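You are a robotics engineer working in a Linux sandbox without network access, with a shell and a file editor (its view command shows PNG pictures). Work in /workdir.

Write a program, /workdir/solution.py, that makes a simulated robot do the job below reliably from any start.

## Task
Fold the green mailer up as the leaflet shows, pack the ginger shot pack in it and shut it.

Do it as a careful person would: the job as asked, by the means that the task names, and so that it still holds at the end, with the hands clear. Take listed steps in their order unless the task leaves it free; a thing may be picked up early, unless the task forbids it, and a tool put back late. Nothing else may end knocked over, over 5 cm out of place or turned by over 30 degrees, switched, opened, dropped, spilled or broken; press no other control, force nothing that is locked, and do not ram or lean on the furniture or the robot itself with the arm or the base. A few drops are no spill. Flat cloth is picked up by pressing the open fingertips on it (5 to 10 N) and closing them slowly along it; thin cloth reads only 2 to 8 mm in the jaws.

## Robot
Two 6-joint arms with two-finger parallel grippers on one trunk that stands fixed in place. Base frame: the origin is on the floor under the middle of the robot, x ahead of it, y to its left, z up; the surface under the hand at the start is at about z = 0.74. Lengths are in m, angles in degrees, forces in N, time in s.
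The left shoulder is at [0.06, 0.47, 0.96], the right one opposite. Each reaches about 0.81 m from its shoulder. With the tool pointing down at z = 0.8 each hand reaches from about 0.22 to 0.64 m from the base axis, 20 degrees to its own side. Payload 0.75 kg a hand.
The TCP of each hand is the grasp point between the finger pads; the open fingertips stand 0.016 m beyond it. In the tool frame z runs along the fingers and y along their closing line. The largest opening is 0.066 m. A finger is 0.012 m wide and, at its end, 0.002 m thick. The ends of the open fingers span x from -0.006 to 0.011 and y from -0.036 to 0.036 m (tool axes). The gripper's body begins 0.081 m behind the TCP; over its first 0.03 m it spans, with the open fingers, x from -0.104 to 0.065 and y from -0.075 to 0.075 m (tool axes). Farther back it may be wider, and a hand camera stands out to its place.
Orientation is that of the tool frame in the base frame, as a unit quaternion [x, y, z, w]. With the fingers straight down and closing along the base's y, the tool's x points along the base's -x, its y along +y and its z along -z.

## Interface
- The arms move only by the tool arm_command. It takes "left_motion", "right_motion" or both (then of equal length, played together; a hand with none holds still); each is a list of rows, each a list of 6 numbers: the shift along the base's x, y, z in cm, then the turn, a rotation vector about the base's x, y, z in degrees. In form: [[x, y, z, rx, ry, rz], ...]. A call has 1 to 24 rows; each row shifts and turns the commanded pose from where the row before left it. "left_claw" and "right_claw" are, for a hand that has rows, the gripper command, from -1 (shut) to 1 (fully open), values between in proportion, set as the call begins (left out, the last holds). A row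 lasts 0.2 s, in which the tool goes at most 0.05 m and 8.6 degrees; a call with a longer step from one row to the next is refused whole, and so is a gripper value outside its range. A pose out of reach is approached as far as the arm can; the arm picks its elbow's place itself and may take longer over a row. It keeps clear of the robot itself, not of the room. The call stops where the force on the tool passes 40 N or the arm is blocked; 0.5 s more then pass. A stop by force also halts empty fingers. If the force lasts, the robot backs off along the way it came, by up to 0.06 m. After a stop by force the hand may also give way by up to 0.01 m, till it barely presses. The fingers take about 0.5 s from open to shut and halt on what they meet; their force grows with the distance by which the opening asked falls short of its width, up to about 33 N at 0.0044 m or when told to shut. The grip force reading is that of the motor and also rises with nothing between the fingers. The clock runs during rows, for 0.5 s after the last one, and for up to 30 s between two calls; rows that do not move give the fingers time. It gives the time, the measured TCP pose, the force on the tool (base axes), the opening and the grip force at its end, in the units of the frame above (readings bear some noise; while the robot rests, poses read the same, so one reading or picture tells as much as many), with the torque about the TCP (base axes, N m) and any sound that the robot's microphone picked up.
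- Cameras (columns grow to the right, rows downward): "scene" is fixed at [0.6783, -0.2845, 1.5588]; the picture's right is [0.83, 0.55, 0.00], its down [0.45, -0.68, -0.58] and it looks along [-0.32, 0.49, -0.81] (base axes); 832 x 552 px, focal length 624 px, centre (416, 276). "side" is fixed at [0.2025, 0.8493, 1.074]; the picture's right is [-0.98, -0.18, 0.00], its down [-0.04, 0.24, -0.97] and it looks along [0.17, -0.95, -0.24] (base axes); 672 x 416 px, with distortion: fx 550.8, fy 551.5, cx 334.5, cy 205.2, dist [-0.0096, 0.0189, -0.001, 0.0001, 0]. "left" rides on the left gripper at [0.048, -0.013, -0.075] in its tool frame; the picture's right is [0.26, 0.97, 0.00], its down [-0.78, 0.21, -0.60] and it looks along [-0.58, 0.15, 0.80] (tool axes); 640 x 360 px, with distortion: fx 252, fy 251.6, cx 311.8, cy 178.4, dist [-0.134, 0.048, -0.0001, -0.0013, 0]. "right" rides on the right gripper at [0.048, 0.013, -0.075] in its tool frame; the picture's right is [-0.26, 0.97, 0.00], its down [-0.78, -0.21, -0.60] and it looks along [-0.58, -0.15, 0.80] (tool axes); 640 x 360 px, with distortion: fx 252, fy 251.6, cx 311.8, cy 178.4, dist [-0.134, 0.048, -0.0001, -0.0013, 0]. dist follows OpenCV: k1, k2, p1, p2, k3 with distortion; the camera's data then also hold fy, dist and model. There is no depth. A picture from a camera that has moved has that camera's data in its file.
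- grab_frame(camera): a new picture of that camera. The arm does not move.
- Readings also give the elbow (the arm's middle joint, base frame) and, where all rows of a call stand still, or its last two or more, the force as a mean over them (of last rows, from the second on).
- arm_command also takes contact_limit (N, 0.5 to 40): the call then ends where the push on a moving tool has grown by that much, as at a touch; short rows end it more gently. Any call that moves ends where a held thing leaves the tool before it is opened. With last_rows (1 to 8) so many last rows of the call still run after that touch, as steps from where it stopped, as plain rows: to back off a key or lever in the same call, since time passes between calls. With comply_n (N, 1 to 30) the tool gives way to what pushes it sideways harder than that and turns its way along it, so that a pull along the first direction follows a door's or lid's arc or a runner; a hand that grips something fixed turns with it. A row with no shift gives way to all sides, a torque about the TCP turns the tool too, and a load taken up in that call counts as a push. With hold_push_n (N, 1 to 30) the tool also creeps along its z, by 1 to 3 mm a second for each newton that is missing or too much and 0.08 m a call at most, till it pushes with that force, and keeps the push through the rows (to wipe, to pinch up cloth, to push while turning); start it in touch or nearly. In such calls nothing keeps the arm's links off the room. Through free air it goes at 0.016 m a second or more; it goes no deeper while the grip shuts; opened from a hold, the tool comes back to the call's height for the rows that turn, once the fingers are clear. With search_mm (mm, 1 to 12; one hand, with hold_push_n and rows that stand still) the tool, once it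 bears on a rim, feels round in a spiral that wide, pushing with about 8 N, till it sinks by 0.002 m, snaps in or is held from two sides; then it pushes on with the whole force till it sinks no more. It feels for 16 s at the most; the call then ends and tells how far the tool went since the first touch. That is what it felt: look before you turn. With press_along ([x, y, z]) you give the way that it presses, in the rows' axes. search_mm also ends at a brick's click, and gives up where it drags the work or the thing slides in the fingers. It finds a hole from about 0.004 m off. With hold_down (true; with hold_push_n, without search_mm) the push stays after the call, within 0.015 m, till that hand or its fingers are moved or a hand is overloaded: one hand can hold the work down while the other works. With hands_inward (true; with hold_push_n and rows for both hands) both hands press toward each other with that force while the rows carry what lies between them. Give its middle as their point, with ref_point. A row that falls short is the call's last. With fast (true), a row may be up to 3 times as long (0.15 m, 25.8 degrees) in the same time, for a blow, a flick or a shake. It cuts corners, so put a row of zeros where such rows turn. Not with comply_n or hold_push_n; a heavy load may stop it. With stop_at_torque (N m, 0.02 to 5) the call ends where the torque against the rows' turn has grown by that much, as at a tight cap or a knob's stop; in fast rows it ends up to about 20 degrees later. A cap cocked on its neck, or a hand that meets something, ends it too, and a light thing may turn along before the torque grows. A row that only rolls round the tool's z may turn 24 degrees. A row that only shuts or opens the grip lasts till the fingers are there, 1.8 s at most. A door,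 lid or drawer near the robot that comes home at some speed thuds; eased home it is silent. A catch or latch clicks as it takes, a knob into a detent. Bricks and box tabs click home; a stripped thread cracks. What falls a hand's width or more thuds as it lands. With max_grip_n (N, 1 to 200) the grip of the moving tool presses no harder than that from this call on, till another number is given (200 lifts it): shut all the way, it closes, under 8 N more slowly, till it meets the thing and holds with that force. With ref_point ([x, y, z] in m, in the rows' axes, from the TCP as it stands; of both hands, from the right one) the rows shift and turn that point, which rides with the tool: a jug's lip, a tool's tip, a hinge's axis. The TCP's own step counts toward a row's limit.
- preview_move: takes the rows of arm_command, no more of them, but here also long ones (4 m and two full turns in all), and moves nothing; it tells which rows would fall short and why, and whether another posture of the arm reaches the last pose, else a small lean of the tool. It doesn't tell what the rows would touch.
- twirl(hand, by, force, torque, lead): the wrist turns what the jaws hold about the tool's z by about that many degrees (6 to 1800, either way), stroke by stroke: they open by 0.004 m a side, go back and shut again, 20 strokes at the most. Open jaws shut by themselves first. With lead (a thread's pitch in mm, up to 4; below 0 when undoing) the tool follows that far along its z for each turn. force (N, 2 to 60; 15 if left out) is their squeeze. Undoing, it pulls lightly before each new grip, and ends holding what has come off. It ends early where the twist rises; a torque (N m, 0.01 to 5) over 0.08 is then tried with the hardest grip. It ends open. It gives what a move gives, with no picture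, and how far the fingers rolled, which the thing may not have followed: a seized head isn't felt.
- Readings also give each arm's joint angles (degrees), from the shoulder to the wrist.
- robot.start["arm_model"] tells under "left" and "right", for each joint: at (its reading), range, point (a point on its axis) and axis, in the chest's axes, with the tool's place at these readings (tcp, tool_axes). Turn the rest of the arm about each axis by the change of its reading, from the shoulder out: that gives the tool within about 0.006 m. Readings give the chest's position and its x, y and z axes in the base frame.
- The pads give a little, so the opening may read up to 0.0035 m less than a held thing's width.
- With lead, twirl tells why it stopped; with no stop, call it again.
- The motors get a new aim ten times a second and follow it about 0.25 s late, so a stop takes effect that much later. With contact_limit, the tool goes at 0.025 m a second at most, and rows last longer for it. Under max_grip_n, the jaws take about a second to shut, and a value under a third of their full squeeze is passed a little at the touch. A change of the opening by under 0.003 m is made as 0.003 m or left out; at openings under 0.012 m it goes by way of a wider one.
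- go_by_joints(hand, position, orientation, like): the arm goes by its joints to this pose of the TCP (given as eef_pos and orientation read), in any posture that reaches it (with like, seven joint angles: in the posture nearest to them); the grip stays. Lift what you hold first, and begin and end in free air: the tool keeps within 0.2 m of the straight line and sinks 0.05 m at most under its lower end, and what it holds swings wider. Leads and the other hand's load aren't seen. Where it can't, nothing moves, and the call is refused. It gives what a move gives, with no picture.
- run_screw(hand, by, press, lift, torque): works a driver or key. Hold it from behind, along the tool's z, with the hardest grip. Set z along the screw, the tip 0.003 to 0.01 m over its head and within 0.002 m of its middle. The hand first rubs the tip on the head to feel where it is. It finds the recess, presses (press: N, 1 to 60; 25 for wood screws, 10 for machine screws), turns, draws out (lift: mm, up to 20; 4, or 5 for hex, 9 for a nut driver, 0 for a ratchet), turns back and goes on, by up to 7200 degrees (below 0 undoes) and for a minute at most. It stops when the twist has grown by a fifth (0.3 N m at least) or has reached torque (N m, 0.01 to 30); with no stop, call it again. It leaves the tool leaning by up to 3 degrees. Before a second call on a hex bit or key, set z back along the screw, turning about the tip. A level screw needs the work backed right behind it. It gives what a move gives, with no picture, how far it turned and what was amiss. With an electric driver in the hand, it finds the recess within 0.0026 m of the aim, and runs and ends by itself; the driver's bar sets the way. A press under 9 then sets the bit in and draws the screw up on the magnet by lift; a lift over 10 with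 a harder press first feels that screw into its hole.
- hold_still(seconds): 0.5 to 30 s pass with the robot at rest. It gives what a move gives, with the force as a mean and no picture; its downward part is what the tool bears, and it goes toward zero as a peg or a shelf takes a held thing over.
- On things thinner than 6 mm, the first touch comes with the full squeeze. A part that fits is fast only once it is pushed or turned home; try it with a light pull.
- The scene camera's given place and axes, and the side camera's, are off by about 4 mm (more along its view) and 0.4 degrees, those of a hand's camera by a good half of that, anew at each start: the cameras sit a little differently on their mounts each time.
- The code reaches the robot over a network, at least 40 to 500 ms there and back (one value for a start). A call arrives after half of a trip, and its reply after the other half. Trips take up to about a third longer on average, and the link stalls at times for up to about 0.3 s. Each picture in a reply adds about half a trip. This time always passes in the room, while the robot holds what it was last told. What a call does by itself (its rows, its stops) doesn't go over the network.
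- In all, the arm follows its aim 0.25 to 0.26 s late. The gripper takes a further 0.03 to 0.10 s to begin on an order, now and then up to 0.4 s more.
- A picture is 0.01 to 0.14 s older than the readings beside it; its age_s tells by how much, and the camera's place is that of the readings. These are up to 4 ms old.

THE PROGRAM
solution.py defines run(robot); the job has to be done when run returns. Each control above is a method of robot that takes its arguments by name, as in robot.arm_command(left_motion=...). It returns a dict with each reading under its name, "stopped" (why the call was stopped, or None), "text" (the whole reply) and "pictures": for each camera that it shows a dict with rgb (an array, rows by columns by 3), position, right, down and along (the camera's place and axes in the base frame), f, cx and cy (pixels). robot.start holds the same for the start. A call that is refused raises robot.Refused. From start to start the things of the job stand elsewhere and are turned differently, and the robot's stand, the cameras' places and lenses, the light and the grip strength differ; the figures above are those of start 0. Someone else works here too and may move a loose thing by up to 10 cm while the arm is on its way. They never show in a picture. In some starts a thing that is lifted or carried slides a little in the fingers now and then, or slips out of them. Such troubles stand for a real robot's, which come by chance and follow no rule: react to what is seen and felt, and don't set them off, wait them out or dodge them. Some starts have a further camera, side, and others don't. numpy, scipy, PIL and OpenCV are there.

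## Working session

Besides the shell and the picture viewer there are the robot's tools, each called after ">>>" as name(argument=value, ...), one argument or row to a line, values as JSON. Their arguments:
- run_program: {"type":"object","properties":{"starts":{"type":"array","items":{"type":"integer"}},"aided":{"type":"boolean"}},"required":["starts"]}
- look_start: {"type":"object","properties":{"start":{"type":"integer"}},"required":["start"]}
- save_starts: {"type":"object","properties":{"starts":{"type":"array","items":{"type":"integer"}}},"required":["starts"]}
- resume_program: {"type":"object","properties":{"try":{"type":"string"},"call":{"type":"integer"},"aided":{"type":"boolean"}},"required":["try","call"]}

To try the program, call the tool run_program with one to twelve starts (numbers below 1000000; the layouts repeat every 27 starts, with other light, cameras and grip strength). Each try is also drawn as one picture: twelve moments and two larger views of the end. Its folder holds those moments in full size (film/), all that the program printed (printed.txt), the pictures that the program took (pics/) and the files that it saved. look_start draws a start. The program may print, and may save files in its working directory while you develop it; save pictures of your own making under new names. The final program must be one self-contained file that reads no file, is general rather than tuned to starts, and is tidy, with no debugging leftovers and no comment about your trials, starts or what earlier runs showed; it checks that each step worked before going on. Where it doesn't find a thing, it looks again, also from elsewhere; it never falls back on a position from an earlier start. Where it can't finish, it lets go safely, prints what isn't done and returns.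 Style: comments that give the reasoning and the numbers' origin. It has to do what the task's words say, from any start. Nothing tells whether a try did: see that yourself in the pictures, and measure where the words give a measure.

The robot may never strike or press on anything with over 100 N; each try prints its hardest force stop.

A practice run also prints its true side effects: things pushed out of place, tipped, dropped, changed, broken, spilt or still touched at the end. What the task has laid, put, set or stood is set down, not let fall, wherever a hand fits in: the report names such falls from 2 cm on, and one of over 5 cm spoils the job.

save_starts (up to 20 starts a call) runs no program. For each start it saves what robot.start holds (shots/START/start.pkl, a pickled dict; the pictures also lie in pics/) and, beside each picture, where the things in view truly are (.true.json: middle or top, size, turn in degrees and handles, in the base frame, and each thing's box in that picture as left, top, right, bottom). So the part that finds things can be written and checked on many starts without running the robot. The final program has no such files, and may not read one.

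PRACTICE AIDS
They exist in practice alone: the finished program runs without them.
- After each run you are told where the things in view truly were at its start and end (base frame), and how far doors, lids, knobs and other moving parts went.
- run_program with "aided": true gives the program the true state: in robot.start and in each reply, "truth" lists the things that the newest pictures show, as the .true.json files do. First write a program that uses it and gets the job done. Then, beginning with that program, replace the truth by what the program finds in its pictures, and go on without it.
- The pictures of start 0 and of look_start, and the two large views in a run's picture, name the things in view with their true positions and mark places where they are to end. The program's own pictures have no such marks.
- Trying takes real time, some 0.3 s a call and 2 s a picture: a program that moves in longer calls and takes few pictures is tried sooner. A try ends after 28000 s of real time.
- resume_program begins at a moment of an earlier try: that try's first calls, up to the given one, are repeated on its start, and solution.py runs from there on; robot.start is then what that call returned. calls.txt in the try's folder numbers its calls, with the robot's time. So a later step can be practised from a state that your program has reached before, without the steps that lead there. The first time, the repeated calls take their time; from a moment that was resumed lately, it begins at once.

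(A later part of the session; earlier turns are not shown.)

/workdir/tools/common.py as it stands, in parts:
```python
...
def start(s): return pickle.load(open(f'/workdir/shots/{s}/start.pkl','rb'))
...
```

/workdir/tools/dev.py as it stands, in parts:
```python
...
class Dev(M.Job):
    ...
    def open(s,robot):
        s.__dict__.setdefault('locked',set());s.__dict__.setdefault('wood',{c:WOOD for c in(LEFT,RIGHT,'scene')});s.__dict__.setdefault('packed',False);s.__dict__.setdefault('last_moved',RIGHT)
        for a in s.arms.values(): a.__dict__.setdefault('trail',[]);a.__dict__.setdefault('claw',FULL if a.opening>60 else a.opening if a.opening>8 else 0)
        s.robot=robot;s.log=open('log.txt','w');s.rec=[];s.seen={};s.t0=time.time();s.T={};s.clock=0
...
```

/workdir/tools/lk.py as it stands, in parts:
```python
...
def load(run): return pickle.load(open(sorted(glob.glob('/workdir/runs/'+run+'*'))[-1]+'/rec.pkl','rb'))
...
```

```bash
cd /workdir; sed -n 1,330p src/p6_folds.py
```

```text
# ---------------------------------------------------------------- folding
#
# What the numbers rest on: a crease yields at about 12 degrees under 1 N m for each metre of its
# length, and keeps half of the angle it was taken to, or 0.6 of it if held there for 5 s. So a
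# wall that is to stand at 85 degrees is taken to 145. That moment would slide or tip the light
# mailer, so the other hand always holds it.

class Edge:
    """A point on a flat panel's edge, which a finger takes up round the crease."""

    def __init__(self, work, hand, crease, outward, point, inward, force):
        self.work, self.hand = work, hand
        self.crease, self.point = vec(*crease, CARD / 2), vec(*point, 0)
        self.outward, self.inward = heading(outward), heading(inward)
        self.force = force      # what bends the crease from this point

    def turned(self, angle, point):
        turn = expm(np.cross(self.outward, UP) * rad(angle))
        return self.crease + turn @ (point - self.crease), turn

    def finger(self, R, opening):
        """The tip's corners of the finger that has the edge on its inner side."""
        return tip_corners(opening, (1 if R[:, 1] @ self.inward < 0 else -1) if opening else 0)

    def catch(self, R, push):
        """Set an open finger on the table and its pad against the edge. Gives the touch and the pad's point."""
        work, hand, inward = self.work, self.hand, self.inward
        corners = self.finger(R, FULL)
        pad = leading(R, inward, corners)
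        edge = self.point + UP * ((R @ pad)[2] - (corners @ R.T)[:, 2].min())

        def at(before, height, force=NO_FORCE):
            return work.at(hand, edge - inward * before + UP * height, R, pad, force)

        work.move(hand, at(22, 45), step=28, turn=7, opening=FULL)
        work.move(hand, at(20, 15))
        work.move(hand, at(14, 5), step=5)
        work.move(hand, at(9, 0, -6 * UP), step=4)
        work.move(hand, at(0, 0, 3 * inward - 6 * UP), at(0, 0, max(push + 1, 10) * inward - 5 * UP), step=3)
        return edge + inward * np.clip((work.where(hand, pad) - edge) @ inward, -3, 1), pad

    def lift(self, R, top, push, last_push):
        """Raise the edge by the pad's friction, so that the crease keeps a gap to get a finger into."""
        edge, pad = self.catch(R, push)

        def at(angle, share=1, gap=0):
            point, turn = self.turned(angle, edge + self.outward * gap)
            force = self.inward * np.interp(angle, (0, 20), (push, last_push)) + UP * self.force * min(1, angle / 15)
            return self.work.at(self.hand, point, R, pad, turn @ force * share)

        # It starts slowly, since the pad slips off an edge that is jerked.
        self.work.move(self.hand, *map(at, top * np.linspace(0, 1, 23)[1:] ** 1.5))
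        self.work.move(self.hand, at(top * 0.9, 0, 2), at(top * 0.6, 0, 6), at(top * 0.3, 0, 10))

    def use(self, opening, table):
        """How the finger lies under the panel. Rows: angle, the tool's leans and heading, depth, offset."""
        self.opening, self.table = opening, table

    def under(self, angle, share=0, gap=0):
        *lean, depth, offset = lookup(angle, self.table)
        R, corners = tool(*lean), self.finger(tool(*lean), self.opening)
        facing = -self.outward * np.sin(rad(max(angle, 60))) + UP * min(np.cos(rad(angle)), 0)
        pad = leading(R, facing, corners)
        point, turn = self.turned(angle, self.point + self.outward * gap + np.cross(UP, self.outward) * offset)
        # The edge rides on the finger's face while that is steeper than the panel, else the tip bears.
        slope = deg(np.arccos(-R[:, 2] @ self.outward)) + (0 if self.opening else 21)
        steeper = rad(max(angle, slope))
        point = point - depth * (self.outward * np.cos(steeper) + UP * np.sin(steeper))
        point[2] = max(point[2], 1 + (R @ pad)[2] - (tip_corners(self.opening) @ R.T)[:, 2].min())
        lever = (self.point - self.crease) @ self.outward
        force = turn @ (UP + self.inward * np.tan(rad(np.clip(slope - angle, 0, 50)))) * self.force * share
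        force *= lever / (lever - depth)
        return self.work.at(self.hand, point, R, pad, force)

    def get_under(self, angle):
        work, hand, beside = self.work, self.hand, self.under(angle, gap=12)
        work.move(hand, beside._replace(p=beside.p + UP * 30), step=28, turn=7, opening=self.opening)
        work.move(hand, beside, step=8)
        work.move(hand, self.under(angle), self.under(angle, 0.6), step=4)

    def sweep(self, angles, share=0, gap=0, step=10):
        way = [angle for a, b in zip(angles, angles[1:]) for angle in np.linspace(a, b, int(abs(b - a) / 8) + 2)[1:]]
        self.work.move(self.hand, *(self.under(angle, share, gap) for angle in way), step=step, touching=True)


class Folder(Preparer):
    """The folds, one method for each."""

    def hover(self, hand, pose, opening):
        """Go to a pose just short of the work and look, since the mailer may have been moved meanwhile."""
        before = self.mailer.pose
        self.enter(hand, pose(), opening=opening)
        self.look()
        if norm(self.mailer.pose - before) > 15:
            raise Trouble("the mailer has been moved")

    def hold_down(self, hand, x, y, R, force, opening=0):
        """Press a panel that stays flat onto the table."""
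        lowest = leading(R, -UP, tip_corners(opening))

        def at(z, push=0):
            return self.at(hand, (x, y, z), R, lowest, -UP * push)

        self.hover(hand, lambda: at(80), opening)
        self.move(hand, at(60), at(20))
        self.move(hand, at(7), step=6)
        self.move(hand, at(3, force), step=3)

    def lift_off(self, hand, shift=(0, 10, 80)):
        self.move(hand, self.now(hand, UP * 10), self.now(hand, shift))

    def raise_edge(self, name, edge, R, top, push, last_push, least):
        """Lift a flat panel till it stays up by the least angle.

        The pad slips if it presses too little, and also if it presses so hard that the mailer gives way.
        """
        for extra in (0, 1.5, 3, -1.5):
            if self.mailer[name] >= least:
                return
            edge.lift(R, top, push + extra, last_push + extra)
            self.expect(name, least, 6)
            self.move(edge.hand, self.now(edge.hand, UP * 45 - edge.inward * 15))
            self.look()
        if self.mailer[name] < least:
            raise Trouble(f"the {name} wall does not come off the table")

    def let_spring_back(self, wall):
        """Beyond 135 degrees the ears' edges meet the side flaps. They may hook there, and take a while to creep free."""
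        self.leave(LEFT, RIGHT)
        for _ in range(4):
            self.expect(wall, 98, 16)
            for hand in SIDE:
                self.expect(f"{hand} {wall} ear", -4, 5)
            self.look(shift=8)
            if self.mailer[wall] < 100:
                return
            self.wait(20)

    def fold_front(self):
        R = tool(-8, 3, 270)
        self.enter(RIGHT, self.at(RIGHT, (-110, 75, 80), R), opening=FULL)
        self.hold_down(LEFT, 27, -8, tool(27, 24, 225), 22)
        self.lean(LEFT, (-7, 0, -22))
        self.look()
        edge = Edge(self, RIGHT, (-WALL_X, 0), 180, (-100.3, 30), 0, 4)
        self.raise_edge("front", edge, R, 38, 9.5, 10, least=4.5)
        self.lean(LEFT, (-3, 0, -20))
        edge.use(26, [(20, -20, 14, 270, 7, 0), (45, -20, 14, 270, 8, 0), (80, -18, 16, 270, 12, 0),
                      (110, -18, 18, 270, 10, 0), (150, -18, 20, 270, 9, 0)])
        edge.get_under(self.mailer["front"])
        edge.sweep([self.mailer["front"], 142], share=1)
        self.expect("front", 80, 15)
        self.wait(8)
        edge.sweep([142, 100], step=15)
        edge.sweep([100, 80], gap=4)
        self.move(RIGHT, self.now(RIGHT, (-5, 20, 45)))
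        self.lift_off(LEFT, (30, 40, 80))
        self.let_spring_back("front")

    def start_back(self):
        """Back wall and lid rise as one. They are taken by a wing's corner, which the left hand reaches."""
        R = tool(0, 18, 118)
        self.enter(LEFT, self.at(LEFT, (170, 170, 120), R), opening=FULL)
        self.hold_down(RIGHT, -22, 15, tool(4, 16, 270), 15, opening=FULL)
        self.look()
        edge = Edge(self, LEFT, (WALL_X, 0), 0, (189, 93), 195, 1.8)
        # A hard push along the lid would buckle it, and so would a finger that went deep before the edge can slide on it.
        self.raise_edge("back", edge, R, 44, 8, 7, least=3)
        edge.use(FULL, [(40, 0, 18, 118, 9, 0), (65, 2, 18, 106, 15, 0), (90, 5, 18, 92, 17, 0)])
        edge.get_under(self.mailer["back"])
        edge.sweep([self.mailer["back"], 88], share=1)
        self.expect("back", 36, 12)
        self.expect("lid", 1, 3)
        self.expect("left wing", 1, 3)
        edge.sweep([88, 60], gap=2)
        edge.sweep([60, 40], gap=12)
        self.move(LEFT, self.now(LEFT, (0, 60, 10)))
        self.lift_off(RIGHT)

    def fold_back(self):
        """Push the lid over from behind; past 126 degrees the tip slides down to spare the lid's crease."""
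        self.hold_down(RIGHT, -15, 165, tool(-12, 25, 110), 18)
        self.look()
        edge, angle = Edge(self, LEFT, (WALL_X, 0), 0, (244, 40), 180, 1.2), self.mailer["back"]
        edge.use(0, [(40, 12, 18, 150, 17, 0), (70, 24, 14, 170, 17, 0), (95, 28, 12, 180, 20, -25),
                     (126, 16, 12, 180, 25, -35), (131, 16, 12, 180, 95, -35), (136, 16, 12, 180, 152, -30),
                     (170, 8, 12, 180, 152, -30)])
        beside = edge.under(angle, gap=25)
        self.enter(LEFT, beside._replace(p=beside.p + self.mailer.axes @ vec(0, 110, 40)), opening=0)
        edge.get_under(angle)
        edge.sweep([angle, 126, 131, 136, 151], share=1)
        self.expect("back", 84, 15)
        self.wait(8)
        edge.sweep([151, 136], step=15)
        self.move(LEFT, *(self.at(LEFT, point, tool(*lean, 180)) for point, lean in (
            ((50, 15, 40), (28, 10)), ((75, 25, 50), (32, 10)), ((115, 60, 70), (28, 15)), ((90, 190, 110), (10, 15)))))
        self.lift_off(RIGHT)
        self.let_spring_back("back")

    def pinch_front(self, hand, y, R, z=16, opening=40):
        """Take the front wall between the fingers, low down. Gives that pose for any place of the mailer."""
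        def at(z, x=-WALL_X, frame=None):
            return self.at(hand, (x, y, z), R, frame=frame)

        self.hover(hand, lambda: at(85, -58), opening)
        self.move(hand, at(70, -58), at(z, -56))
        self.move(hand, at(z), opening=0, still=3, touching=True)
        if not 0.5 < self.arms[hand].opening < 8:
            raise Trouble("the front wall is not between the fingers")
        self.expect("front", 89, 3)
        return lambda pose: at(z, frame=self.mailer.at(pose))

    def release_front(self, hand, opening=40):
        self.lean(hand, NO_FORCE)
        self.grip(hand, opening)
        self.lift_off(hand, (-8, 20, 75))

    def carry(self, goal):
        """Slide the mailer along by its front wall."""
        # Once the sides are up, the fingers have to spare the pack and the gripper's body the wings.
        lean, z, opening = (-8, 30, 24) if len(self.locked) == 2 else (0, 16, 40)
        y, R = 44, tool(lean, 20, 270)
        ends = [self.at(RIGHT, (-WALL_X, y, z), R, frame=end) for end in (self.mailer, self.mailer.at(goal))]
        hand, front = RIGHT if self.reaches(RIGHT, ends, 10) else LEFT, self.mailer["front"]
        pinched = self.pinch_front(hand, y, R, z, opening)
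        way = between(self.mailer.pose, goal, (12, 12, 4))
        self.mailer = self.mailer.at(goal)
        self.move(hand, *map(pinched, way), touching=True)
        self.release_front(hand, opening)
        self.expect("front", front, 4)

    def push_ear(self, hand, wall, table, first, last, hold):
        """Take an ear round with the shut fingers. Rows: angle, the tool's leans and heading, radius, height."""
        end = 1 if wall == "back" else -1
        flanks = np.array([[x, y, -d] for d in range(0, 44, 2) for x in (-4.5 - TAPER * d, 4.5 + 0.34 * d)
                           for y in (-2.5 - TAPER * d, 2.5 + TAPER * d)])

        def at(angle, gap=0, push=0):
            *lean, radius, z = lookup(angle, table)
            R, along, normal = tool(*lean), heading(90 + end * angle), heading(90 + end * (angle + 90))
            crease = vec((WALL_X + z / np.tan(rad(self.mailer[wall]))) * end, 85, z)
            # Of the fingers' flanks, what lies within the ear's outline touches first.
            points = flanks @ R.T
            out = points @ along + radius
            points = points[(points[:, 2] + z < np.interp(out, [24, 47.6], [45, 29])) & (out < 50)]
            return self.at(hand, crease + along * radius - normal * (1.5 + (points @ normal).max() + gap), R,
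                           force=normal * push)

        beside = at(first, gap=9)
        self.move(hand, beside._replace(p=beside.p + self.mailer.axes @ vec(0, 20 * SIDE[hand], 45)), step=28, turn=7)
        self.move(hand, beside)
        self.move(hand, *(at(angle, push=1.5) for angle in np.arange(last, first, -6)[::-1]), step=8)
        self.expect(f"{hand} {wall} ear", last * (0.58 if hold else 0.45), 20)
        if hold:
            self.wait(hold)
        self.move(hand, *map(at, np.linspace(last, last * 0.55, 5)[1:-1]), at(last * 0.55, gap=4))
        self.move(hand, self.now(hand, (-10 if hold else 0, 20, 45)))

    def fold_ears(self, hand):
        """The lid's wing stands over the back ear, so that ear is first nudged out from under it."""
        self.hold_down(OTHER[hand], -12, 120, tool(-8, 26, 170), 20)
        self.look()
        self.enter(hand, self.at(hand, (60, 175, 70), tool(0, 35, 90)), opening=0)
        self.push_ear(hand, "back", [(0, 0, 35, 90, 41, 13), (50, 0, 35, 90, 41, 18)], -3, 50, 0)
        self.move(hand, self.at(hand, (0, 180, 80), tool(0, 5, 60)), self.at(hand, (0, 160, 80), tool(-22, 3, 10)), step=25)
        self.push_ear(hand, "back", [(25, -29, 3, 0, 40, 15), (80, -22, 6, 0, 37, 20)], 19, 148, 5)
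        self.push_ear(hand, "front", [(0, -20, 4, 20, 40, 10), (50, -16, 14, 20, 42, 11), (70, -10, 20, 20, 42, 12),
                                      (98, -10, 20, 20, 31, 14), (150, -12, 12, 15, 35, 17)], -2, 148, 5)
        self.expect("front", self.mailer["front"] - 3, 5)
        self.expect("back", self.mailer["back"] - 2, 4)
        self.move(hand, self.at(hand, (-20, 170, 80), tool(0, 10, 60)), step=25)
        self.lift_off(OTHER[hand])

    def square_back(self, hand):
        """Push the lid upright again: with the back wall leaning, its ears stand too high for the side walls."""
        R = tool(2, 48, 180)
        self.enter(hand, self.at(hand, (20, 190, 110), R), self.at(hand, (95, 150, 110), R),
                   self.at(hand, (95, 100, 105), R), opening=0)
        self.move(hand, self.at(hand, (52, 100, 105), R), step=8, touching=True)
        self.move(hand, self.at(hand, (85, 100, 105), R), self.at(hand, (85, 170, 105), R))
        self.expect("back", 85, 4)
        self.leave(hand)

    def curl_side(self, hand):
        """Take the flap's end up by friction, to leave a gap under it.

        A hard push along the flap would buckle its last crease, which is better left stiff. So the
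        pad turns under the edge as that rises, and the push eases off.
        """
        edge = Edge(self, hand, (0, 138), 90, (-6, 187.7), 270, 1.5)
        self.swing({hand: self.post(hand, self.at(hand, NO_FORCE, tool(0, 10, 180)).R)})
        point, pad = edge.catch(tool(0, 10, 180), 6)

        def at(angle, push, up=edge.force, gap=0):
            p, turn = edge.turned(angle, point + edge.outward * gap)
            return self.at(hand, p, tool(0, min(10 + angle * 0.7, 32), 180), pad, turn @ (edge.inward * push + UP * up))

        self.move(hand, at(0, 8, -2), at(8, 7, 1), at(20, 4.5), at(32, 3.5), at(44, 3), at(56, 3), at(68, 2), step=8)
        self.expect(hand + " outer", 3, 5)
        self.expect(hand + " top", 20, 10)
        self.expect(hand + " inner", 3, 4)
        self.wait(2)
        self.move(hand, at(50, 0, 0, 2), at(25, 0, 0, 12))
        self.move(hand, self.now(hand, (0, 10, 50)))

    def outer_pad(self, hand, opening, y, z, lean, force=(0, 0)):
        """The pad of the finger that is outside the side wall, at y and z."""
        R = tool(*lean)
        return self.at(hand, (0, y, z), R, vec(3, np.sign(R[1, 1]) * opening / 2, 16), vec(0, *force))

    def raise_side(self, hand):
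        """Wedge a finger under the curled flap and take the outer wall up against the ears."""
        def at(y, z, lean_y, force=(0, 0), lean_x=0):
            return self.outer_pad(hand, FULL, y, z, (lean_x, lean_y, 180), force)

        def on(angle, push=3):
            lean_x, lean_y = lookup(angle, [(0, 0, 46), (40, 0, 44), (70, -6, 34), (100, -10, 26)])
            c, s = np.cos(rad(angle)), np.sin(rad(angle))
            return at(88.2 + 37 * c + 1.5 * s, 1.4 + 37 * s - 1.5 * c, lean_y, (-push * s, push * c), lean_x)

        # The hand only lies down as it goes in, which keeps its body off what stands farther out.
        self.enter(hand, at(205, 60, 32), at(203, 25, 32), opening=FULL)
        self.move(hand, at(198, 9, 32), step=8)
        self.move(hand, at(192, 3, 33), step=4)
        self.move(hand, at(175, 3, 38), at(158, 3, 46, (-1, 0)), at(150, 3, 46, (-1, 0)), at(128, 5, 46, (-3, 2)), step=8)
        self.move(hand, *map(on, range(18, 91, 8)), step=8)
        self.expect(hand + " outer", 51, 14)
        self.wait(6)
        self.move(hand, on(75, 0), on(60, 0), on(45, 0))
        self.move(hand, at(137, 35, 44), at(158, 62, 44), at(215, 75, 40))
```

```bash
cd /workdir; sed -n 330,620p src/p6_folds.py
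```

```text
        self.move(hand, at(137, 35, 44), at(158, 62, 44), at(215, 75, 40))

    def straddle(self, hand, opening, y, z, lean_y=0, force=(0, 0)):
        """The jaws over the double wall; they lean to the front to keep the camera off the lid."""
        return self.outer_pad(hand, opening, y, z, (-9, lean_y, 0), force)

    def roll_side(self, hand):
        """Roll the flap over the ears with the inner finger, and go down with the jaws round the double wall.

        The finger pushes close to the flap's two creases. So the first of them, which is to drive
        the tabs down into their slots, gets the larger moment and is bent farthest.
        """
        def back_of_finger(y, z, lean_y=27, x_heading=0, force=(0, 0)):
            return self.at(hand, (0, y, z), tool(-9, lean_y, x_heading), vec(3, 13, 16), vec(0, *force))

        if self.mailer[hand + " top"] + self.mailer[hand + " inner"] < 75:
            self.enter(hand, back_of_finger(190, 90, 18, 10), back_of_finger(190, 60, 18, 10), opening=24)
            self.move(hand, back_of_finger(165, 50, 20, 8), back_of_finger(128, 64, 25, 4))
            self.move(hand, back_of_finger(100, 69, force=(-2, 0)), back_of_finger(83, 68, force=(-4, 0)), step=8)
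            self.move(hand, back_of_finger(76, 64, force=(-4, -2)), back_of_finger(71, 56, force=(-3, -5)), step=4)
        else:
            # A flap that was rolled before hangs too low for that: the outer finger raises the wall first.
            self.enter(hand, self.straddle(hand, FULL, 140, 90, 24), opening=FULL)
            self.move(hand, self.straddle(hand, FULL, 132, 32, 27))
            self.move(hand, self.straddle(hand, FULL, 108, 38, 27, (-2, 0)),
                      self.straddle(hand, FULL, 92, 43, 27, (-4, 0)), step=6)
            self.move(hand, self.straddle(hand, 24, 92, 43, 27, (-4, 0)), opening=24, still=3)
        self.expect(hand + " top", 45, 12)
        self.expect(hand + " inner", 40, 20)
        for opening, z, lean_y, down, rows in ((24, 36, 27, 7, 2), (24, 28, 20, 7, 2), (24, 21, 12, 5, 10), (27, 9, 0, 1, 1)):
            self.move(hand, self.straddle(hand, opening, 92, z, lean_y, (-1, -down)), step=4, opening=opening, still=rows)

    def latch_side(self, hand):
        """Squeeze the wall's foot to its thickness of 10 mm, where the tabs stand over their slots.

        Often they click in at once. Else a harder squeeze gets them all the way, and a push takes them down.
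        """
        for opening, down in ((10, 3), (7, 4), (7, 7), (5, 10)):
            self.move(hand, self.straddle(hand, 13, 90, 9), opening=opening, still=4, touching=True)
            if self.arms[hand].opening > 12.5:
                # The tabs jam on the base; rolling the hand outwards lifts them.
                self.move(hand, self.straddle(hand, 15, 90, 11, 5, (5, 4)), turn=2, still=3)
            self.move(hand, self.straddle(hand, 10, 90, 12), still=2, touching=True)
            self.move(hand, self.straddle(hand, 10, 90, 5, force=(0, -down)), step=2, still=3)
            if self.clicks >= 2:
                break
        self.move(hand, self.straddle(hand, 14, 92, 6), opening=14, still=2, touching=True)
        self.move(hand, self.straddle(hand, 30, 100, 12), opening=30, still=2, step=30)
        self.move(hand, self.straddle(hand, 30, 100, 75, 5))
        for name, angle, spread in (("outer", 72, 12), ("top", 60, 10), ("inner", 85, 15)):
            self.expect(f"{hand} {name}", angle, spread)

    def press_side(self, hand, x):
        """Press on the double wall's inner edge: the tabs are home at about 22 N."""
        def at(z, push=0):
            return self.at(hand, (x, 83, z), tool(-9, 0, 0), force=vec(0, -0.1, -1) * push)

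        self.move(hand, at(75), opening=0, still=2)
        self.move(hand, at(56), step=8)
        self.move(hand, at(52, 22), step=4, still=4)
        bore = abs(self.where(hand)[2] - 52) < 6
        self.move(hand, at(75))
        return bore

    def fold_side(self, hand):
        def bent(*names):
            return sum(self.mailer[f"{hand} {name}"] for name in names)

        def stays_up():
            return bent("outer") >= 80 and bent("top", "inner") > 110

        def again():
            self.leave(hand)
            self.look()

        holder = OTHER[hand]
        self.pinch_front(holder, 44, tool(0, 20, 270))
        self.lean(holder, (0, 0, -15))
        self.look()
        if self.mailer["back"] < 83:
            self.square_back(hand)
        for _ in range(3):
            if bent("outer", "top", "inner") < 12:
                self.curl_side(hand)
                again()
        if bent("outer") < 35:
            self.raise_side(hand)
            again()
        # Each side has two tabs, each of which clicks once; nothing else here does.
        for _ in range(3):
            if bent("outer") < 35 or stays_up() and self.clicks >= 2:
                break
            if stays_up():
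                self.enter(hand, self.straddle(hand, 30, 100, 90), opening=30)
                self.move(hand, self.straddle(hand, 30, 100, 12), step=8, touching=True)
            else:
                self.clicks = 0
                self.roll_side(hand)
            self.latch_side(hand)
            again()
        if not stays_up():
            raise Trouble(f"the {hand} side wall does not stay up")
        self.enter(hand, self.straddle(hand, 0, 100, 90), opening=0)
        # First in the middle, then over each tab if the two have not been heard.
        for x in (0, -25, 15):
            if self.press_side(hand, x) and self.clicks >= 2:
                self.locked.add(hand)
                for name, angle in (("outer", 89.5), ("top", 90), ("inner", 89), ("front ear", 89.5), ("back ear", 89.5)):
                    self.expect(f"{hand} {name}", angle, 1.5)
                self.expect("back", 88, 2)
                self.release_front(holder)
                return
        raise Trouble(f"the tabs of the {hand} side wall have not clicked home")

    def pack_in_box(self):
        return self.packed or len(self.locked) == 2 and norm(self.pack[:2] - self.mailer.pose[:2]) < 70

    def put_pack_in(self):
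        """Set the pack down in the middle of the box, and take it again for as long as it lies askew."""
        def at(x, y, z, turn=0, push=0):
            # The hand is tilted towards the front, since the lid stands where the gripper's body would be.
            R = self.mailer.axes @ yaw(turn) @ expm(rad([0, 15 / grasp[2, 2], 0])) @ yaw(-90) @ grasp
            return Pose(self.mailer.centre + self.mailer.axes @ vec(x, y, z) - R @ TIP, R, -UP * push)

        def set_down(y):
            # The loaded arm comes to rest a few mm beside its aim, about half of which would last.
            y -= np.clip(-self.where(RIGHT)[1] - y, -5, 5) / 2
            self.move(RIGHT, at(-4, y, 40), at(-3, y, 31, push=3), step=4, touching=True)
            self.release_pack(61)
            self.move(RIGHT, at(-8, y, 48), at(-16, y, 90))

        grasp = tool(0, 0, 0)
        if self.pack_in_box():
            self.enter(RIGHT, at(-16, -150, 100), opening=FULL)
        else:
            grasp, beyond = self.take_pack()
            # It goes round the lid, and is only lifted as far as the wall needs: it may slip.
            outwards = max(215 - self.where(RIGHT)[1], 0)
            self.move(RIGHT, self.now(RIGHT, UP * 22), step=8, **HELD)
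            self.move(RIGHT, self.now(RIGHT, UP * 25), self.now(RIGHT, (0, outwards, 25)), at(-10, -215, 75),
                      at(-10, -170, 92), at(-10, beyond, 92), step=20, **HELD)
            self.move(RIGHT, at(-9, beyond, 52), at(-5, beyond, 44), step=8, **HELD)
            set_down(beyond)
        grasp = tool(0, 0, 0)
        # The lid's wings will come down 4.5 mm from the pack's ends, the tuck flap 20 mm before it.
        for leeway in (2.5, 3, 3.5):
            self.move(RIGHT, at(-20, -35, 100), opening=FULL)
            self.look()
            seen, shown = find_pack(self.views[1:2], self.mailer.pose[:2], (48, 64))
            if shown < 0.25:
                raise Trouble("the pack is not seen in the box")
            # It stands a card's thickness higher than on the table, and so seems 2.5 mm farther from the camera.
            x, y, _ = vec(*(seen - self.mailer.pose)[:2], 0) @ self.mailer.axes - (0, 2.5, 0)
            turn = wrap(seen[2] - self.mailer["base"] - 90, 180)
            self.packed = x > -14 and abs(y) + 0.4 * abs(turn) < leeway
            if self.packed:
                break
            x = min(x, 1)       # farther back the hand would push the lid
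            self.move(RIGHT, at(x - 16, y, 90, turn), at(x - 6, y, 48, turn), at(x, y, 31, turn), step=8, touching=True)
            self.grip(RIGHT, 0, still=8, max_grip_n=10)
            middle = -self.where(RIGHT)[1] - y
            self.move(RIGHT, at(x, y, 42, turn), at(-4, middle, 42), step=4, touching=True)
            set_down(middle)
        self.move(RIGHT, at(-16, -150, 100))

    def hold_tuck(self, hand):
        """Hold the mailer by the upright tuck flap: that steadies the lid while a wing is folded."""
        R = tool(0, 22, 90)

        def at(y, z, push=0):
            return self.at(hand, (55, y, z), R, force=-UP * push)

        self.hover(hand, lambda: self.at(hand, (55, 170, 170), tool(0, 35, 90)), 33)
        self.move(hand, at(102, 175), step=25, turn=8)
        self.move(hand, at(32, 172), at(-8, 142))
        self.move(hand, at(-8, 142), opening=0, still=3, touching=True)
        if not 0.5 < self.arms[hand].opening < 8:
            raise Trouble("the tuck flap is not between the fingers")
        self.move(hand, at(-8, 142, 15))
        self.look()

    def release_tuck(self, hand):
        R = tool(0, 22, 90)
        self.lean(hand, NO_FORCE)
        self.move(hand, self.at(hand, (55, 0, 150), R), opening=33, still=2)
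        self.move(hand, self.at(hand, (55, 40, 172), R), self.at(hand, (55, 115, 180), R), step=25)

    def squeeze_wing(self, hand):
        """Push the wing round with the finger behind it, then squeeze it flat onto the lid."""
        R, crease = tool(0, 85, 90), vec(55.5, 77.2, 118)

        def at(opening, x, y, force=(0, 0)):
            return self.at(hand, crease + (x, y, 0), R, vec(3, np.sign(-R[0, 1]) * opening / 2, 16), vec(*force, 0))

        self.enter(hand, at(36, 18, 65), opening=36)
        self.move(hand, at(36, 18, 25))
        self.move(hand, at(36, -10, 27, (-2, 0)), at(36, -26, 24, (-2, -1)), at(36, -33, 12, (-1, -2)),
                  at(36, -30, 0, (0, -2)), at(36, -28, -6, (0, -2)), step=6)
        self.move(hand, at(27, -23, -10, (0, -2)), at(27, -22, -27, (0, -1)), opening=27, step=6)
        self.move(hand, at(0, -1.5, -27), opening=0, still=3, touching=True)
        if not 4 < self.arms[hand].opening < 10:
            raise Trouble(f"the {hand} wing is not flat on the lid between the fingers")

    def release_wing(self, hand, opening):
        self.grip(hand, opening, still=2)
        self.move(hand, self.now(hand, (0, 75, 5)))
        self.expect(hand + " wing", 102, 3)

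    def fold_left_wing(self):
        self.hold_tuck(RIGHT)
        self.squeeze_wing(LEFT)
        self.wait(5)
        self.release_wing(LEFT, 50)
        self.release_tuck(RIGHT)

    def on_lid(self, angle, lean, finger, opening, up, out, force=(0, 0), y=-30):
        """The left hand's front (1) or back (-1) finger at a point that turns with the lid round its crease."""
        turn, R = expm(rad([0, -angle, 0])), tool(0, 22, 90)
        return self.at(LEFT, vec(WALL_X, 0, 49.5) + turn @ vec(out, y, up), expm(rad([0, -lean, 0])) @ R,
                       vec(3, finger * np.sign(-R[0, 1]) * opening / 2, 16), -turn @ vec(force[0], 0, force[1]))

    def fold_right_wing(self):
        """While the right hand holds wing and lid, the left bends the tuck flap.

        The lid has no catch: the flap has to spring against the front wall to hold it. So the flap
        is bent no farther than it needs to get in.
        """
        def on_tuck(x, z, lean_x, force=(0, 0), y=-30):
            R = tool(lean_x, 22, 90)
            return self.at(LEFT, (55.5 + x, y, 151 + z), R, vec(3, np.sign(-R[0, 1]) * 17, 16), vec(force[0], 0, force[1]))

        self.hold_tuck(LEFT)
        self.squeeze_wing(RIGHT)
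        self.lean(RIGHT, (0, 0, -6))
        self.release_tuck(LEFT)
        self.move(LEFT, on_tuck(22, 32, -12, y=115), on_tuck(22, 27, -12), step=20, opening=34)
        self.move(LEFT, on_tuck(-10, 29, -12, (-3, 0)), on_tuck(-28, 26, -12, (-4, -2)), on_tuck(-35, 14, -8, (-2, -3)),
                  on_tuck(-31, 0, -3, (0, -5)), on_tuck(-27, -9, 0, (0, -5)), step=6)
        self.expect("tuck", 64, 10)
        self.wait(5)
        self.move(LEFT, on_tuck(-28, 10, 0), on_tuck(-28, 38, 0), on_tuck(-28, 38, 0, y=160), step=20)
        self.release_wing(RIGHT, 40)

    def shut_lid(self):
        """One finger keeps the tuck flap bent, the other lies behind the lid and takes it down."""
        def cage(angle, opening=28, up=92, force=(0.5, 5), y=-30):
            lean, = lookup(angle, [(0, 0), (40, 13), (55, 20), (74, 35)])
            return self.on_lid(angle, lean, 1, opening, up, -9 - opening / 2, force, y)

        def slope():
            return self.mailer["lid"] + self.mailer["back"] - 90

        # The right fingertips stand behind the back wall, in line with the push of closing. They come
        # from aslant, so that the gripper's body stays beside the mailer.
        R = tool(24, 44, 45)
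        self.enter(RIGHT, self.at(RIGHT, (80, 160, 90), R), opening=0)
        self.hover(LEFT, lambda: cage(slope(), 34, 140, (0, 0), 160), 34)
        self.move(RIGHT, self.at(RIGHT, (70, 75, 30), R))
        self.move(RIGHT, self.at(RIGHT, (56, 55, 22), R, leading(R, heading(180), tip_corners())), step=8, touching=True)
        self.move(LEFT, cage(slope(), 34, 140, (0, 0)), step=25)
        self.move(LEFT, cage(slope(), 34, 120, (0, 0)), cage(slope(), 34, 105, (0, 4)), cage(slope(), 34, 96, (0, 4)), step=5)
        # The bent flap stands 37 mm out from the lid. Wider jaws would slip off its end and wedge it between them.
        self.move(LEFT, cage(slope()), opening=28, still=2)
        # In two goes, so that a wing which lands on a wall is noticed before the push has grown.
        for angles in (np.linspace(slope(), 54, 6)[1:], (64, 74)):
            self.move(LEFT, *map(cage, angles), step=6)
        self.move(LEFT, self.on_lid(76, 12, -1, 34, 76, 1.5, (2, 0)), opening=34)
        self.press_lid(5)
        self.move(RIGHT, self.at(RIGHT, (70, 75, 30), R), self.at(RIGHT, (80, 160, 90), R))

    def press_lid(self, seconds):
        """One finger presses the lid home, the other stands clear before the front wall."""
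        for angle, push in ((82, 3), (88, 5), (91, 12)):
            self.move(LEFT, self.on_lid(angle, 5, -1, 42, 77, 1.5, (push, 0)), step=4, still=3, opening=42)
        self.expect("lid", 88, 10)
        self.expect("tuck", 90, 7)
        self.wait(seconds)
        self.move(LEFT, self.on_lid(88, 5, -1, 42, 77, 11), self.on_lid(88, 5, -1, 42, 77, 70))

    def press_lid_again(self):
        angle = self.mailer["lid"]
        self.hover(LEFT, lambda: self.on_lid(angle, 5, -1, 42, 77, 70), 42)
        self.move(LEFT, self.on_lid(angle, 5, -1, 42, 77, 10))
        self.press_lid(12)
```

```bash
cd /workdir; grep -n -E "PACK|PARK|TOOK|TROUBLE|SHOWN" runs/084_start316/log.txt | head -20; cat runs/084_start316/printed.txt | head; python3 - <<'E'
import pickle,numpy as np,glob
s=pickle.load(open(sorted(glob.glob('shots/*/start.pkl'))[0],'rb'))
print(s['arm_model']['right']['range'])
E
cat tools/dev.py | head -150
```

```text
20:  SHOWN 34 bring:1900 0.66 520,-70,-58
21:PACK 520,-70,-58 err 1.6,1.6,0.2
22:PARK [ 576. -180. -225.]
25:  SHOWN 38 grip_pack:1084 0.70 522,-68,-57
27:  SHOWN 40 grip_pack:1087 0.45 519,-65,-57
30:TOOK 522,-68,-57 err 8.0,5.6,1.3 w 55.3 lean 18 beyond 0.8
32:TROUBLE 42 OutOfReach("the right arm would run into a joint's stop")
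45:  SHOWN 56 bring:1900 0.63 515,-73,-57
46:PACK 515,-73,-57 err 1.4,3.0,-0.4
47:PARK [ 540. -168. -180.]
50:  SHOWN 60 grip_pack:1084 0.70 517,-73,-57
52:  SHOWN 62 grip_pack:1087 0.40 515,-70,-57
55:TOOK 517,-73,-57 err 7.3,4.6,1.3 w 55.5 lean 18 beyond 1.2
65:  SHOWN 75 bring:1900 0.74 547,-190,1
66:PACK 547,-190,1 err 8.9,-16.0,3.8
76:  SHOWN 88 bring:1900 0.46 548,-167,-4
77:PACK 548,-167,-4 err 10.1,6.7,-0.7
103:  SHOWN 132 bring:1900 0.50 531,-161,-5
104:PACK 531,-161,-5 err 3.0,4.4,-2.2
140:  SHOWN 179 bring:1900 0.53 532,-161,-5
While laying the blank out: the right arm would run into a joint's stop.
[[-175.0, 175.0], [-104.0, 70.0], [0.0, 0.0], [2.0, 178.0], [-175.0, 175.0], [-105.0, 126.0], [-175.0, 175.0]]
"""development harness round main.py: logs, truth, dry runs, saved states"""
import sys,pickle,time,inspect,copy,traceback,os
sys.path.insert(0,'/workdir/tools')
import main as M
from main import *
np.set_printoptions(precision=1,suppress=True,linewidth=200)
TN={'front':'front wall','back':'back wall','lid':'lid','tuck':'tuck flap'}
for w in SIDE: TN.update({w+' back ear':w+' back ear',w+' front ear':w+' front ear',w+' outer':w+' outer wall',w+' top':w+' wall top',w+' inner':w+' inner wall',w+' wing':w+' lid wing'})
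SH=lambda k:k.replace('left ','L').replace('right ','R').replace('back ear','be').replace('front ear','fe')
g=lambda v:','.join(f'{x:.0f}' for x in v);f1=lambda v:','.join(f'{x:.1f}' for x in v)
def true_state(things,old):
    """best fit of the model to the truth's pivots and centres"""
    T={t['name']:t for t in things or []};m=Mailer(old.state)
    for k,v in TN.items():
        if 'green mailer '+v in T: m[k]=T['green mailer '+v]['now']
    t=T.get('green mailer')
    if t is None: return m,T
    m.state[:3]=t['centre'][0]*1000,t['centre'][1]*1000,wrap(t['yaw']+90)
    a=[(0,0)];b=[m.state[:2].copy()];R,tt=m.at((0,0,0)).frames()
    for k,v in TN.items():
        x=T.get('green mailer '+v)
        if x and 'pivot' in x:
            P=PANELS[k];pv=vec(*P.pivot,1.45)
            if 'ear' in k or 'wing' in k: continue
            i=INDEX[k];a.append((R[i]@pv+tt[i])[:2]);b.append(np.array(x['pivot'][:2])*1000)
    a=np.array(a,float);b=np.array(b)
    if len(a)>3 and t.get('tilt',0)<2:
        a0=a-a.mean(0);b0=b-b.mean(0);th=deg(np.arctan2((a0[:,0]*b0[:,1]-a0[:,1]*b0[:,0]).sum(),(a0*b0).sum()));m.state[:3]=*(b.mean(0)-yaw(th)[:2,:2]@a.mean(0)),th
    return m,T
_fp=M.find_pack;SHOWN=[]
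def _logged(*a): r=_fp(*a);SHOWN.append(f'{r[1]:.2f} {g(r[0])}');return r
M.find_pack=_logged
class Dev(M.Job):
    truth=None;snap=();n=0;verbose=1;stage='';off=np.zeros(3)
    def __init__(s,robot):
        super().__init__(robot);s.open(robot);s.true=Mailer()
    def open(s,robot):
        s.__dict__.setdefault('locked',set());s.__dict__.setdefault('wood',{c:WOOD for c in(LEFT,RIGHT,'scene')});s.__dict__.setdefault('packed',False);s.__dict__.setdefault('last_moved',RIGHT)
        for a in s.arms.values(): a.__dict__.setdefault('trail',[]);a.__dict__.setdefault('claw',FULL if a.opening>60 else a.opening if a.opening>8 else 0)
        s.robot=robot;s.log=open('log.txt','w');s.rec=[];s.seen={};s.t0=time.time();s.T={};s.clock=0
    def __getstate__(s): return {k:v for k,v in s.__dict__.items() if k not in('robot','log','rec','views')}
    def p(s,*a):
        if SHOWN: print('  SHOWN',s.n,s.tag(),*SHOWN,file=s.log);SHOWN.clear()
        print(*a,file=s.log,flush=True)
    def tag(s):
        st=[(x.function,x.lineno) for x in inspect.stack(0) if x.filename.endswith('main.py') and x.function not in('move','move_together','play','swing','grip','lean','<lambda>','to','look','call','sweep','hover')]
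        return f'{st[0][0]}:{st[0][1]}' if st else ''
    def call(s,name,**k):
        r=super().call(name,**k);s.n+=1;s.clock=r.get('clock',s.clock)
        if name!='grab_frame': s.last=r
        if r.get('truth'):
            s.true,T=true_state(r['truth'],s.true);s.T.update(T)
        if name=='grab_frame': s.pic=r['pictures'][k['camera']]
        if r.get('heard'): s.p('  HEARD',s.n,r['heard'])
        if r.get('stopped'): s.p('  STOP',s.n,s.tag(),r['stopped'])
        for key,v in r.items():
            if any(w in key for w in('reach','clear','short')): s.p('  NOTE',s.n,key,v)
        return r
    def play(s,paths,*a,**k):
        try: super().play(paths,*a,**k)
        finally: s.report(paths)
    def report(s,paths):
        for c in s.snap: cv2.imwrite(f'snap_{s.n:03d}_{c}.png',s.robot.grab_frame(camera=c)['pictures'][c]['rgb'][...,::-1])
        if s.verbose<1: return
        an={k:s.true[k] for k in TN};ch={k:v for k,v in an.items() if abs(v-s.seen.get(k,0))>2};s.seen.update(ch);out=[];big=False
        for h in paths:
            a=s.arms[h];e=(a.true(a.q)[0]-a.true(a.goal)[0])@s.mailer.axes*[1,SIDE[h],1];big|=norm(e)>5
            out.append(f'{h[0]}({g(s.where(h))}) e({g(e)}) w{a.opening:.0f}/{s.last[h+"_grasp_force"]:.0f}')
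        d=s.diff();big|=norm(d-s.seen.get('d',0))>2;s.seen['d']=d
        t=s.T.get('ginger shot pack');pk=[]
        if t:
            c=np.array(t['centre'])*1000;now=np.r_[c,t['yaw'],t['tilt']]
            if np.abs(now-s.seen.get('pack',now)).max()>1.5:
                big=True;p,R=s.arms[RIGHT].true(s.arms[RIGHT].q);c=c+vec(*s.off[:2],0);hand=(c-p-R@TIP)@R
                pk=[f"pack({g((c-s.true.centre-vec(*s.off[:2],0))@s.true.axes)},{wrap(t['yaw']-s.true['base']-90,180):.0f},t{t['tilt']:.0f})"+(f' inhand({g(hand)})' if norm(hand)<60 else '')]
            if pk or 'pack' not in s.seen: s.seen['pack']=now
        s.p(' ' if ch or big else '.',s.n,s.tag(),*out,'|',g(d),*[f'{SH(k)}={v:.0f}' for k,v in ch.items()],*pk)
    def diff(s): d=s.true.pose-s.mailer.pose+s.off;return np.r_[(vec(*d[:2],0)@s.mailer.axes)[:2],wrap(d[2])]
    def picture(s,name):
        v=super().picture(name);v.pic=s.pic;v.placed=(v.position,v.axes);v.fingers=s.arms[name].fingers() if name in SIDE else ();return v
    def look(s,*a,**k):
        before=(Mailer(s.mailer.state),s.spread.copy());t0=time.time()
        try: super().look(*a,**k)
        finally:
            s.rec.append(dict(n=s.n,tag=s.tag(),stage=s.stage,before=before[0].state,spread=before[1],k=k,after=s.mailer.state.copy(),true=s.true.state.copy(),off=s.off,pack=s.T.get('ginger shot pack'),
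                views=[dict(name=v.name,pic=v.pic,q=v.q,placed=v.placed,slack=v.slack,fingers=v.fingers,wood=s.wood[v.name]) for v in s.views]))
            for v in s.views: del v.pic
            bad=[f'{SH(k)}={s.mailer[k]:.0f}/{s.true[k]:.0f}' for k in TN if (abs(s.mailer[k]-s.true[k])>2.5 and s.T) or before[1][INDEX[k]-1]>5]
            s.p('L',s.n,s.tag(),g(s.mailer.pose),'err',f1(s.diff()) if s.T else '',f'doubt {doubt(s.views,s.mailer):.3f}',*bad)
            pickle.dump(s,open(f'state_c{s.n}.pkl','wb'))
    def calibrate(s,leans):
        super().calibrate(leans);c=s.calibration
        s.off=c.blanks[-1]-s.true.pose if s.T else s.off
        s.p('CAL',len(c.samples),f'misfit {np.sqrt((c.misfits(c.values())**2).mean()):.2f} off',f1(s.off),*[f'\n   {h} {f1(deg(a.calibration[:6]))} m {f1(a.calibration[6:9])} b {f1(a.calibration[12:15])}' for h,a in s.arms.items()])
        for x in c.samples:
            for k in('card','wood','yellow','pack','edges','normals','pic'): x.view.__dict__.pop(k,None) if x.view not in s.views else 0
    def packerr(s):
        t=s.T.get('ginger shot pack');return f1(np.r_[s.pack[:2]-np.array(t['centre'][:2])*1000-s.off[:2],wrap(s.pack[2]-t['yaw'],180)]) if t else ''
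    def find_pack(s): super().find_pack();s.p('PACK',g(s.pack),'err',s.packerr())
    def take_pack(s): R,b=super().take_pack();s.p('TOOK',g(s.pack),'err',s.packerr(),f'w {s.arms[RIGHT].opening:.1f} lean {deg(np.arccos(-R[2,2])):.0f} beyond {b:.1f}');return R,b
    def parking_place(s,*a):
        r=super().parking_place(*a)
        if r is not None: s.p('PARK',r)
        return r
    def back_off(s): s.p('TROUBLE',s.n,repr(sys.exc_info()[1]));super().back_off()
    def mark(s,name):
        s.p(f'== {name} call {s.n} clock {s.clock:.0f} real {time.time()-s.t0:.0f}');pickle.dump(s,open(f'state_{name}.pkl','wb'))
    def finish(s): pickle.dump(s.rec,open('rec.pkl','wb'));s.p(f'== end call {s.n} clock {s.clock:.0f} real {time.time()-s.t0:.0f}')
def run_dev(robot,first=-1,last=99,state=None,extra=None):
    if state:
        j=pickle.load(open(state,'rb'));j.open(robot);j.views=[]
    else: j=Dev(robot)
    try:
        if state: j.look(shift=8)
        if first<0: j.get_ready()
        for i,st in enumerate(j.stages()):
            if first<=i<=last: j.stage=st[0];j.mark(i);j.attempt(st)
        j.mark('end')
        if extra: extra(j)
    except Exception: j.p(traceback.format_exc()[-700:])
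    finally: j.finish()

def run_exp(robot,state,fn,fix=None):
    """resume from a pickled state, then run fn(job)"""
    j=pickle.load(open(state,'rb'));j.open(robot);j.views=[]
    for k,v in vars(Dev).items(): pass
    if fix:
        r=[r for r in pickle.load(open(os.path.dirname(state)+'/rec.pkl','rb')) if r['n']==fix][0];j.mailer=Mailer(r['after']);j.n=fix
        for a in j.arms.values(): a.read(robot.start);a.restart()
    try: fn(j)
    except Exception: j.p(traceback.format_exc()[-700:])
    finally: j.finish()

def run_any(robot,states,fn):
    """pick the state that matches this resumed moment"""
    def dist(p):
        j=pickle.load(open(p,'rb'));d=0
        for a in j.arms.values(): q=a.q.copy();a.read(robot.start);d+=norm(q-a.q)
        return d
    run_exp(robot,min(states,key=dist),fn)
```

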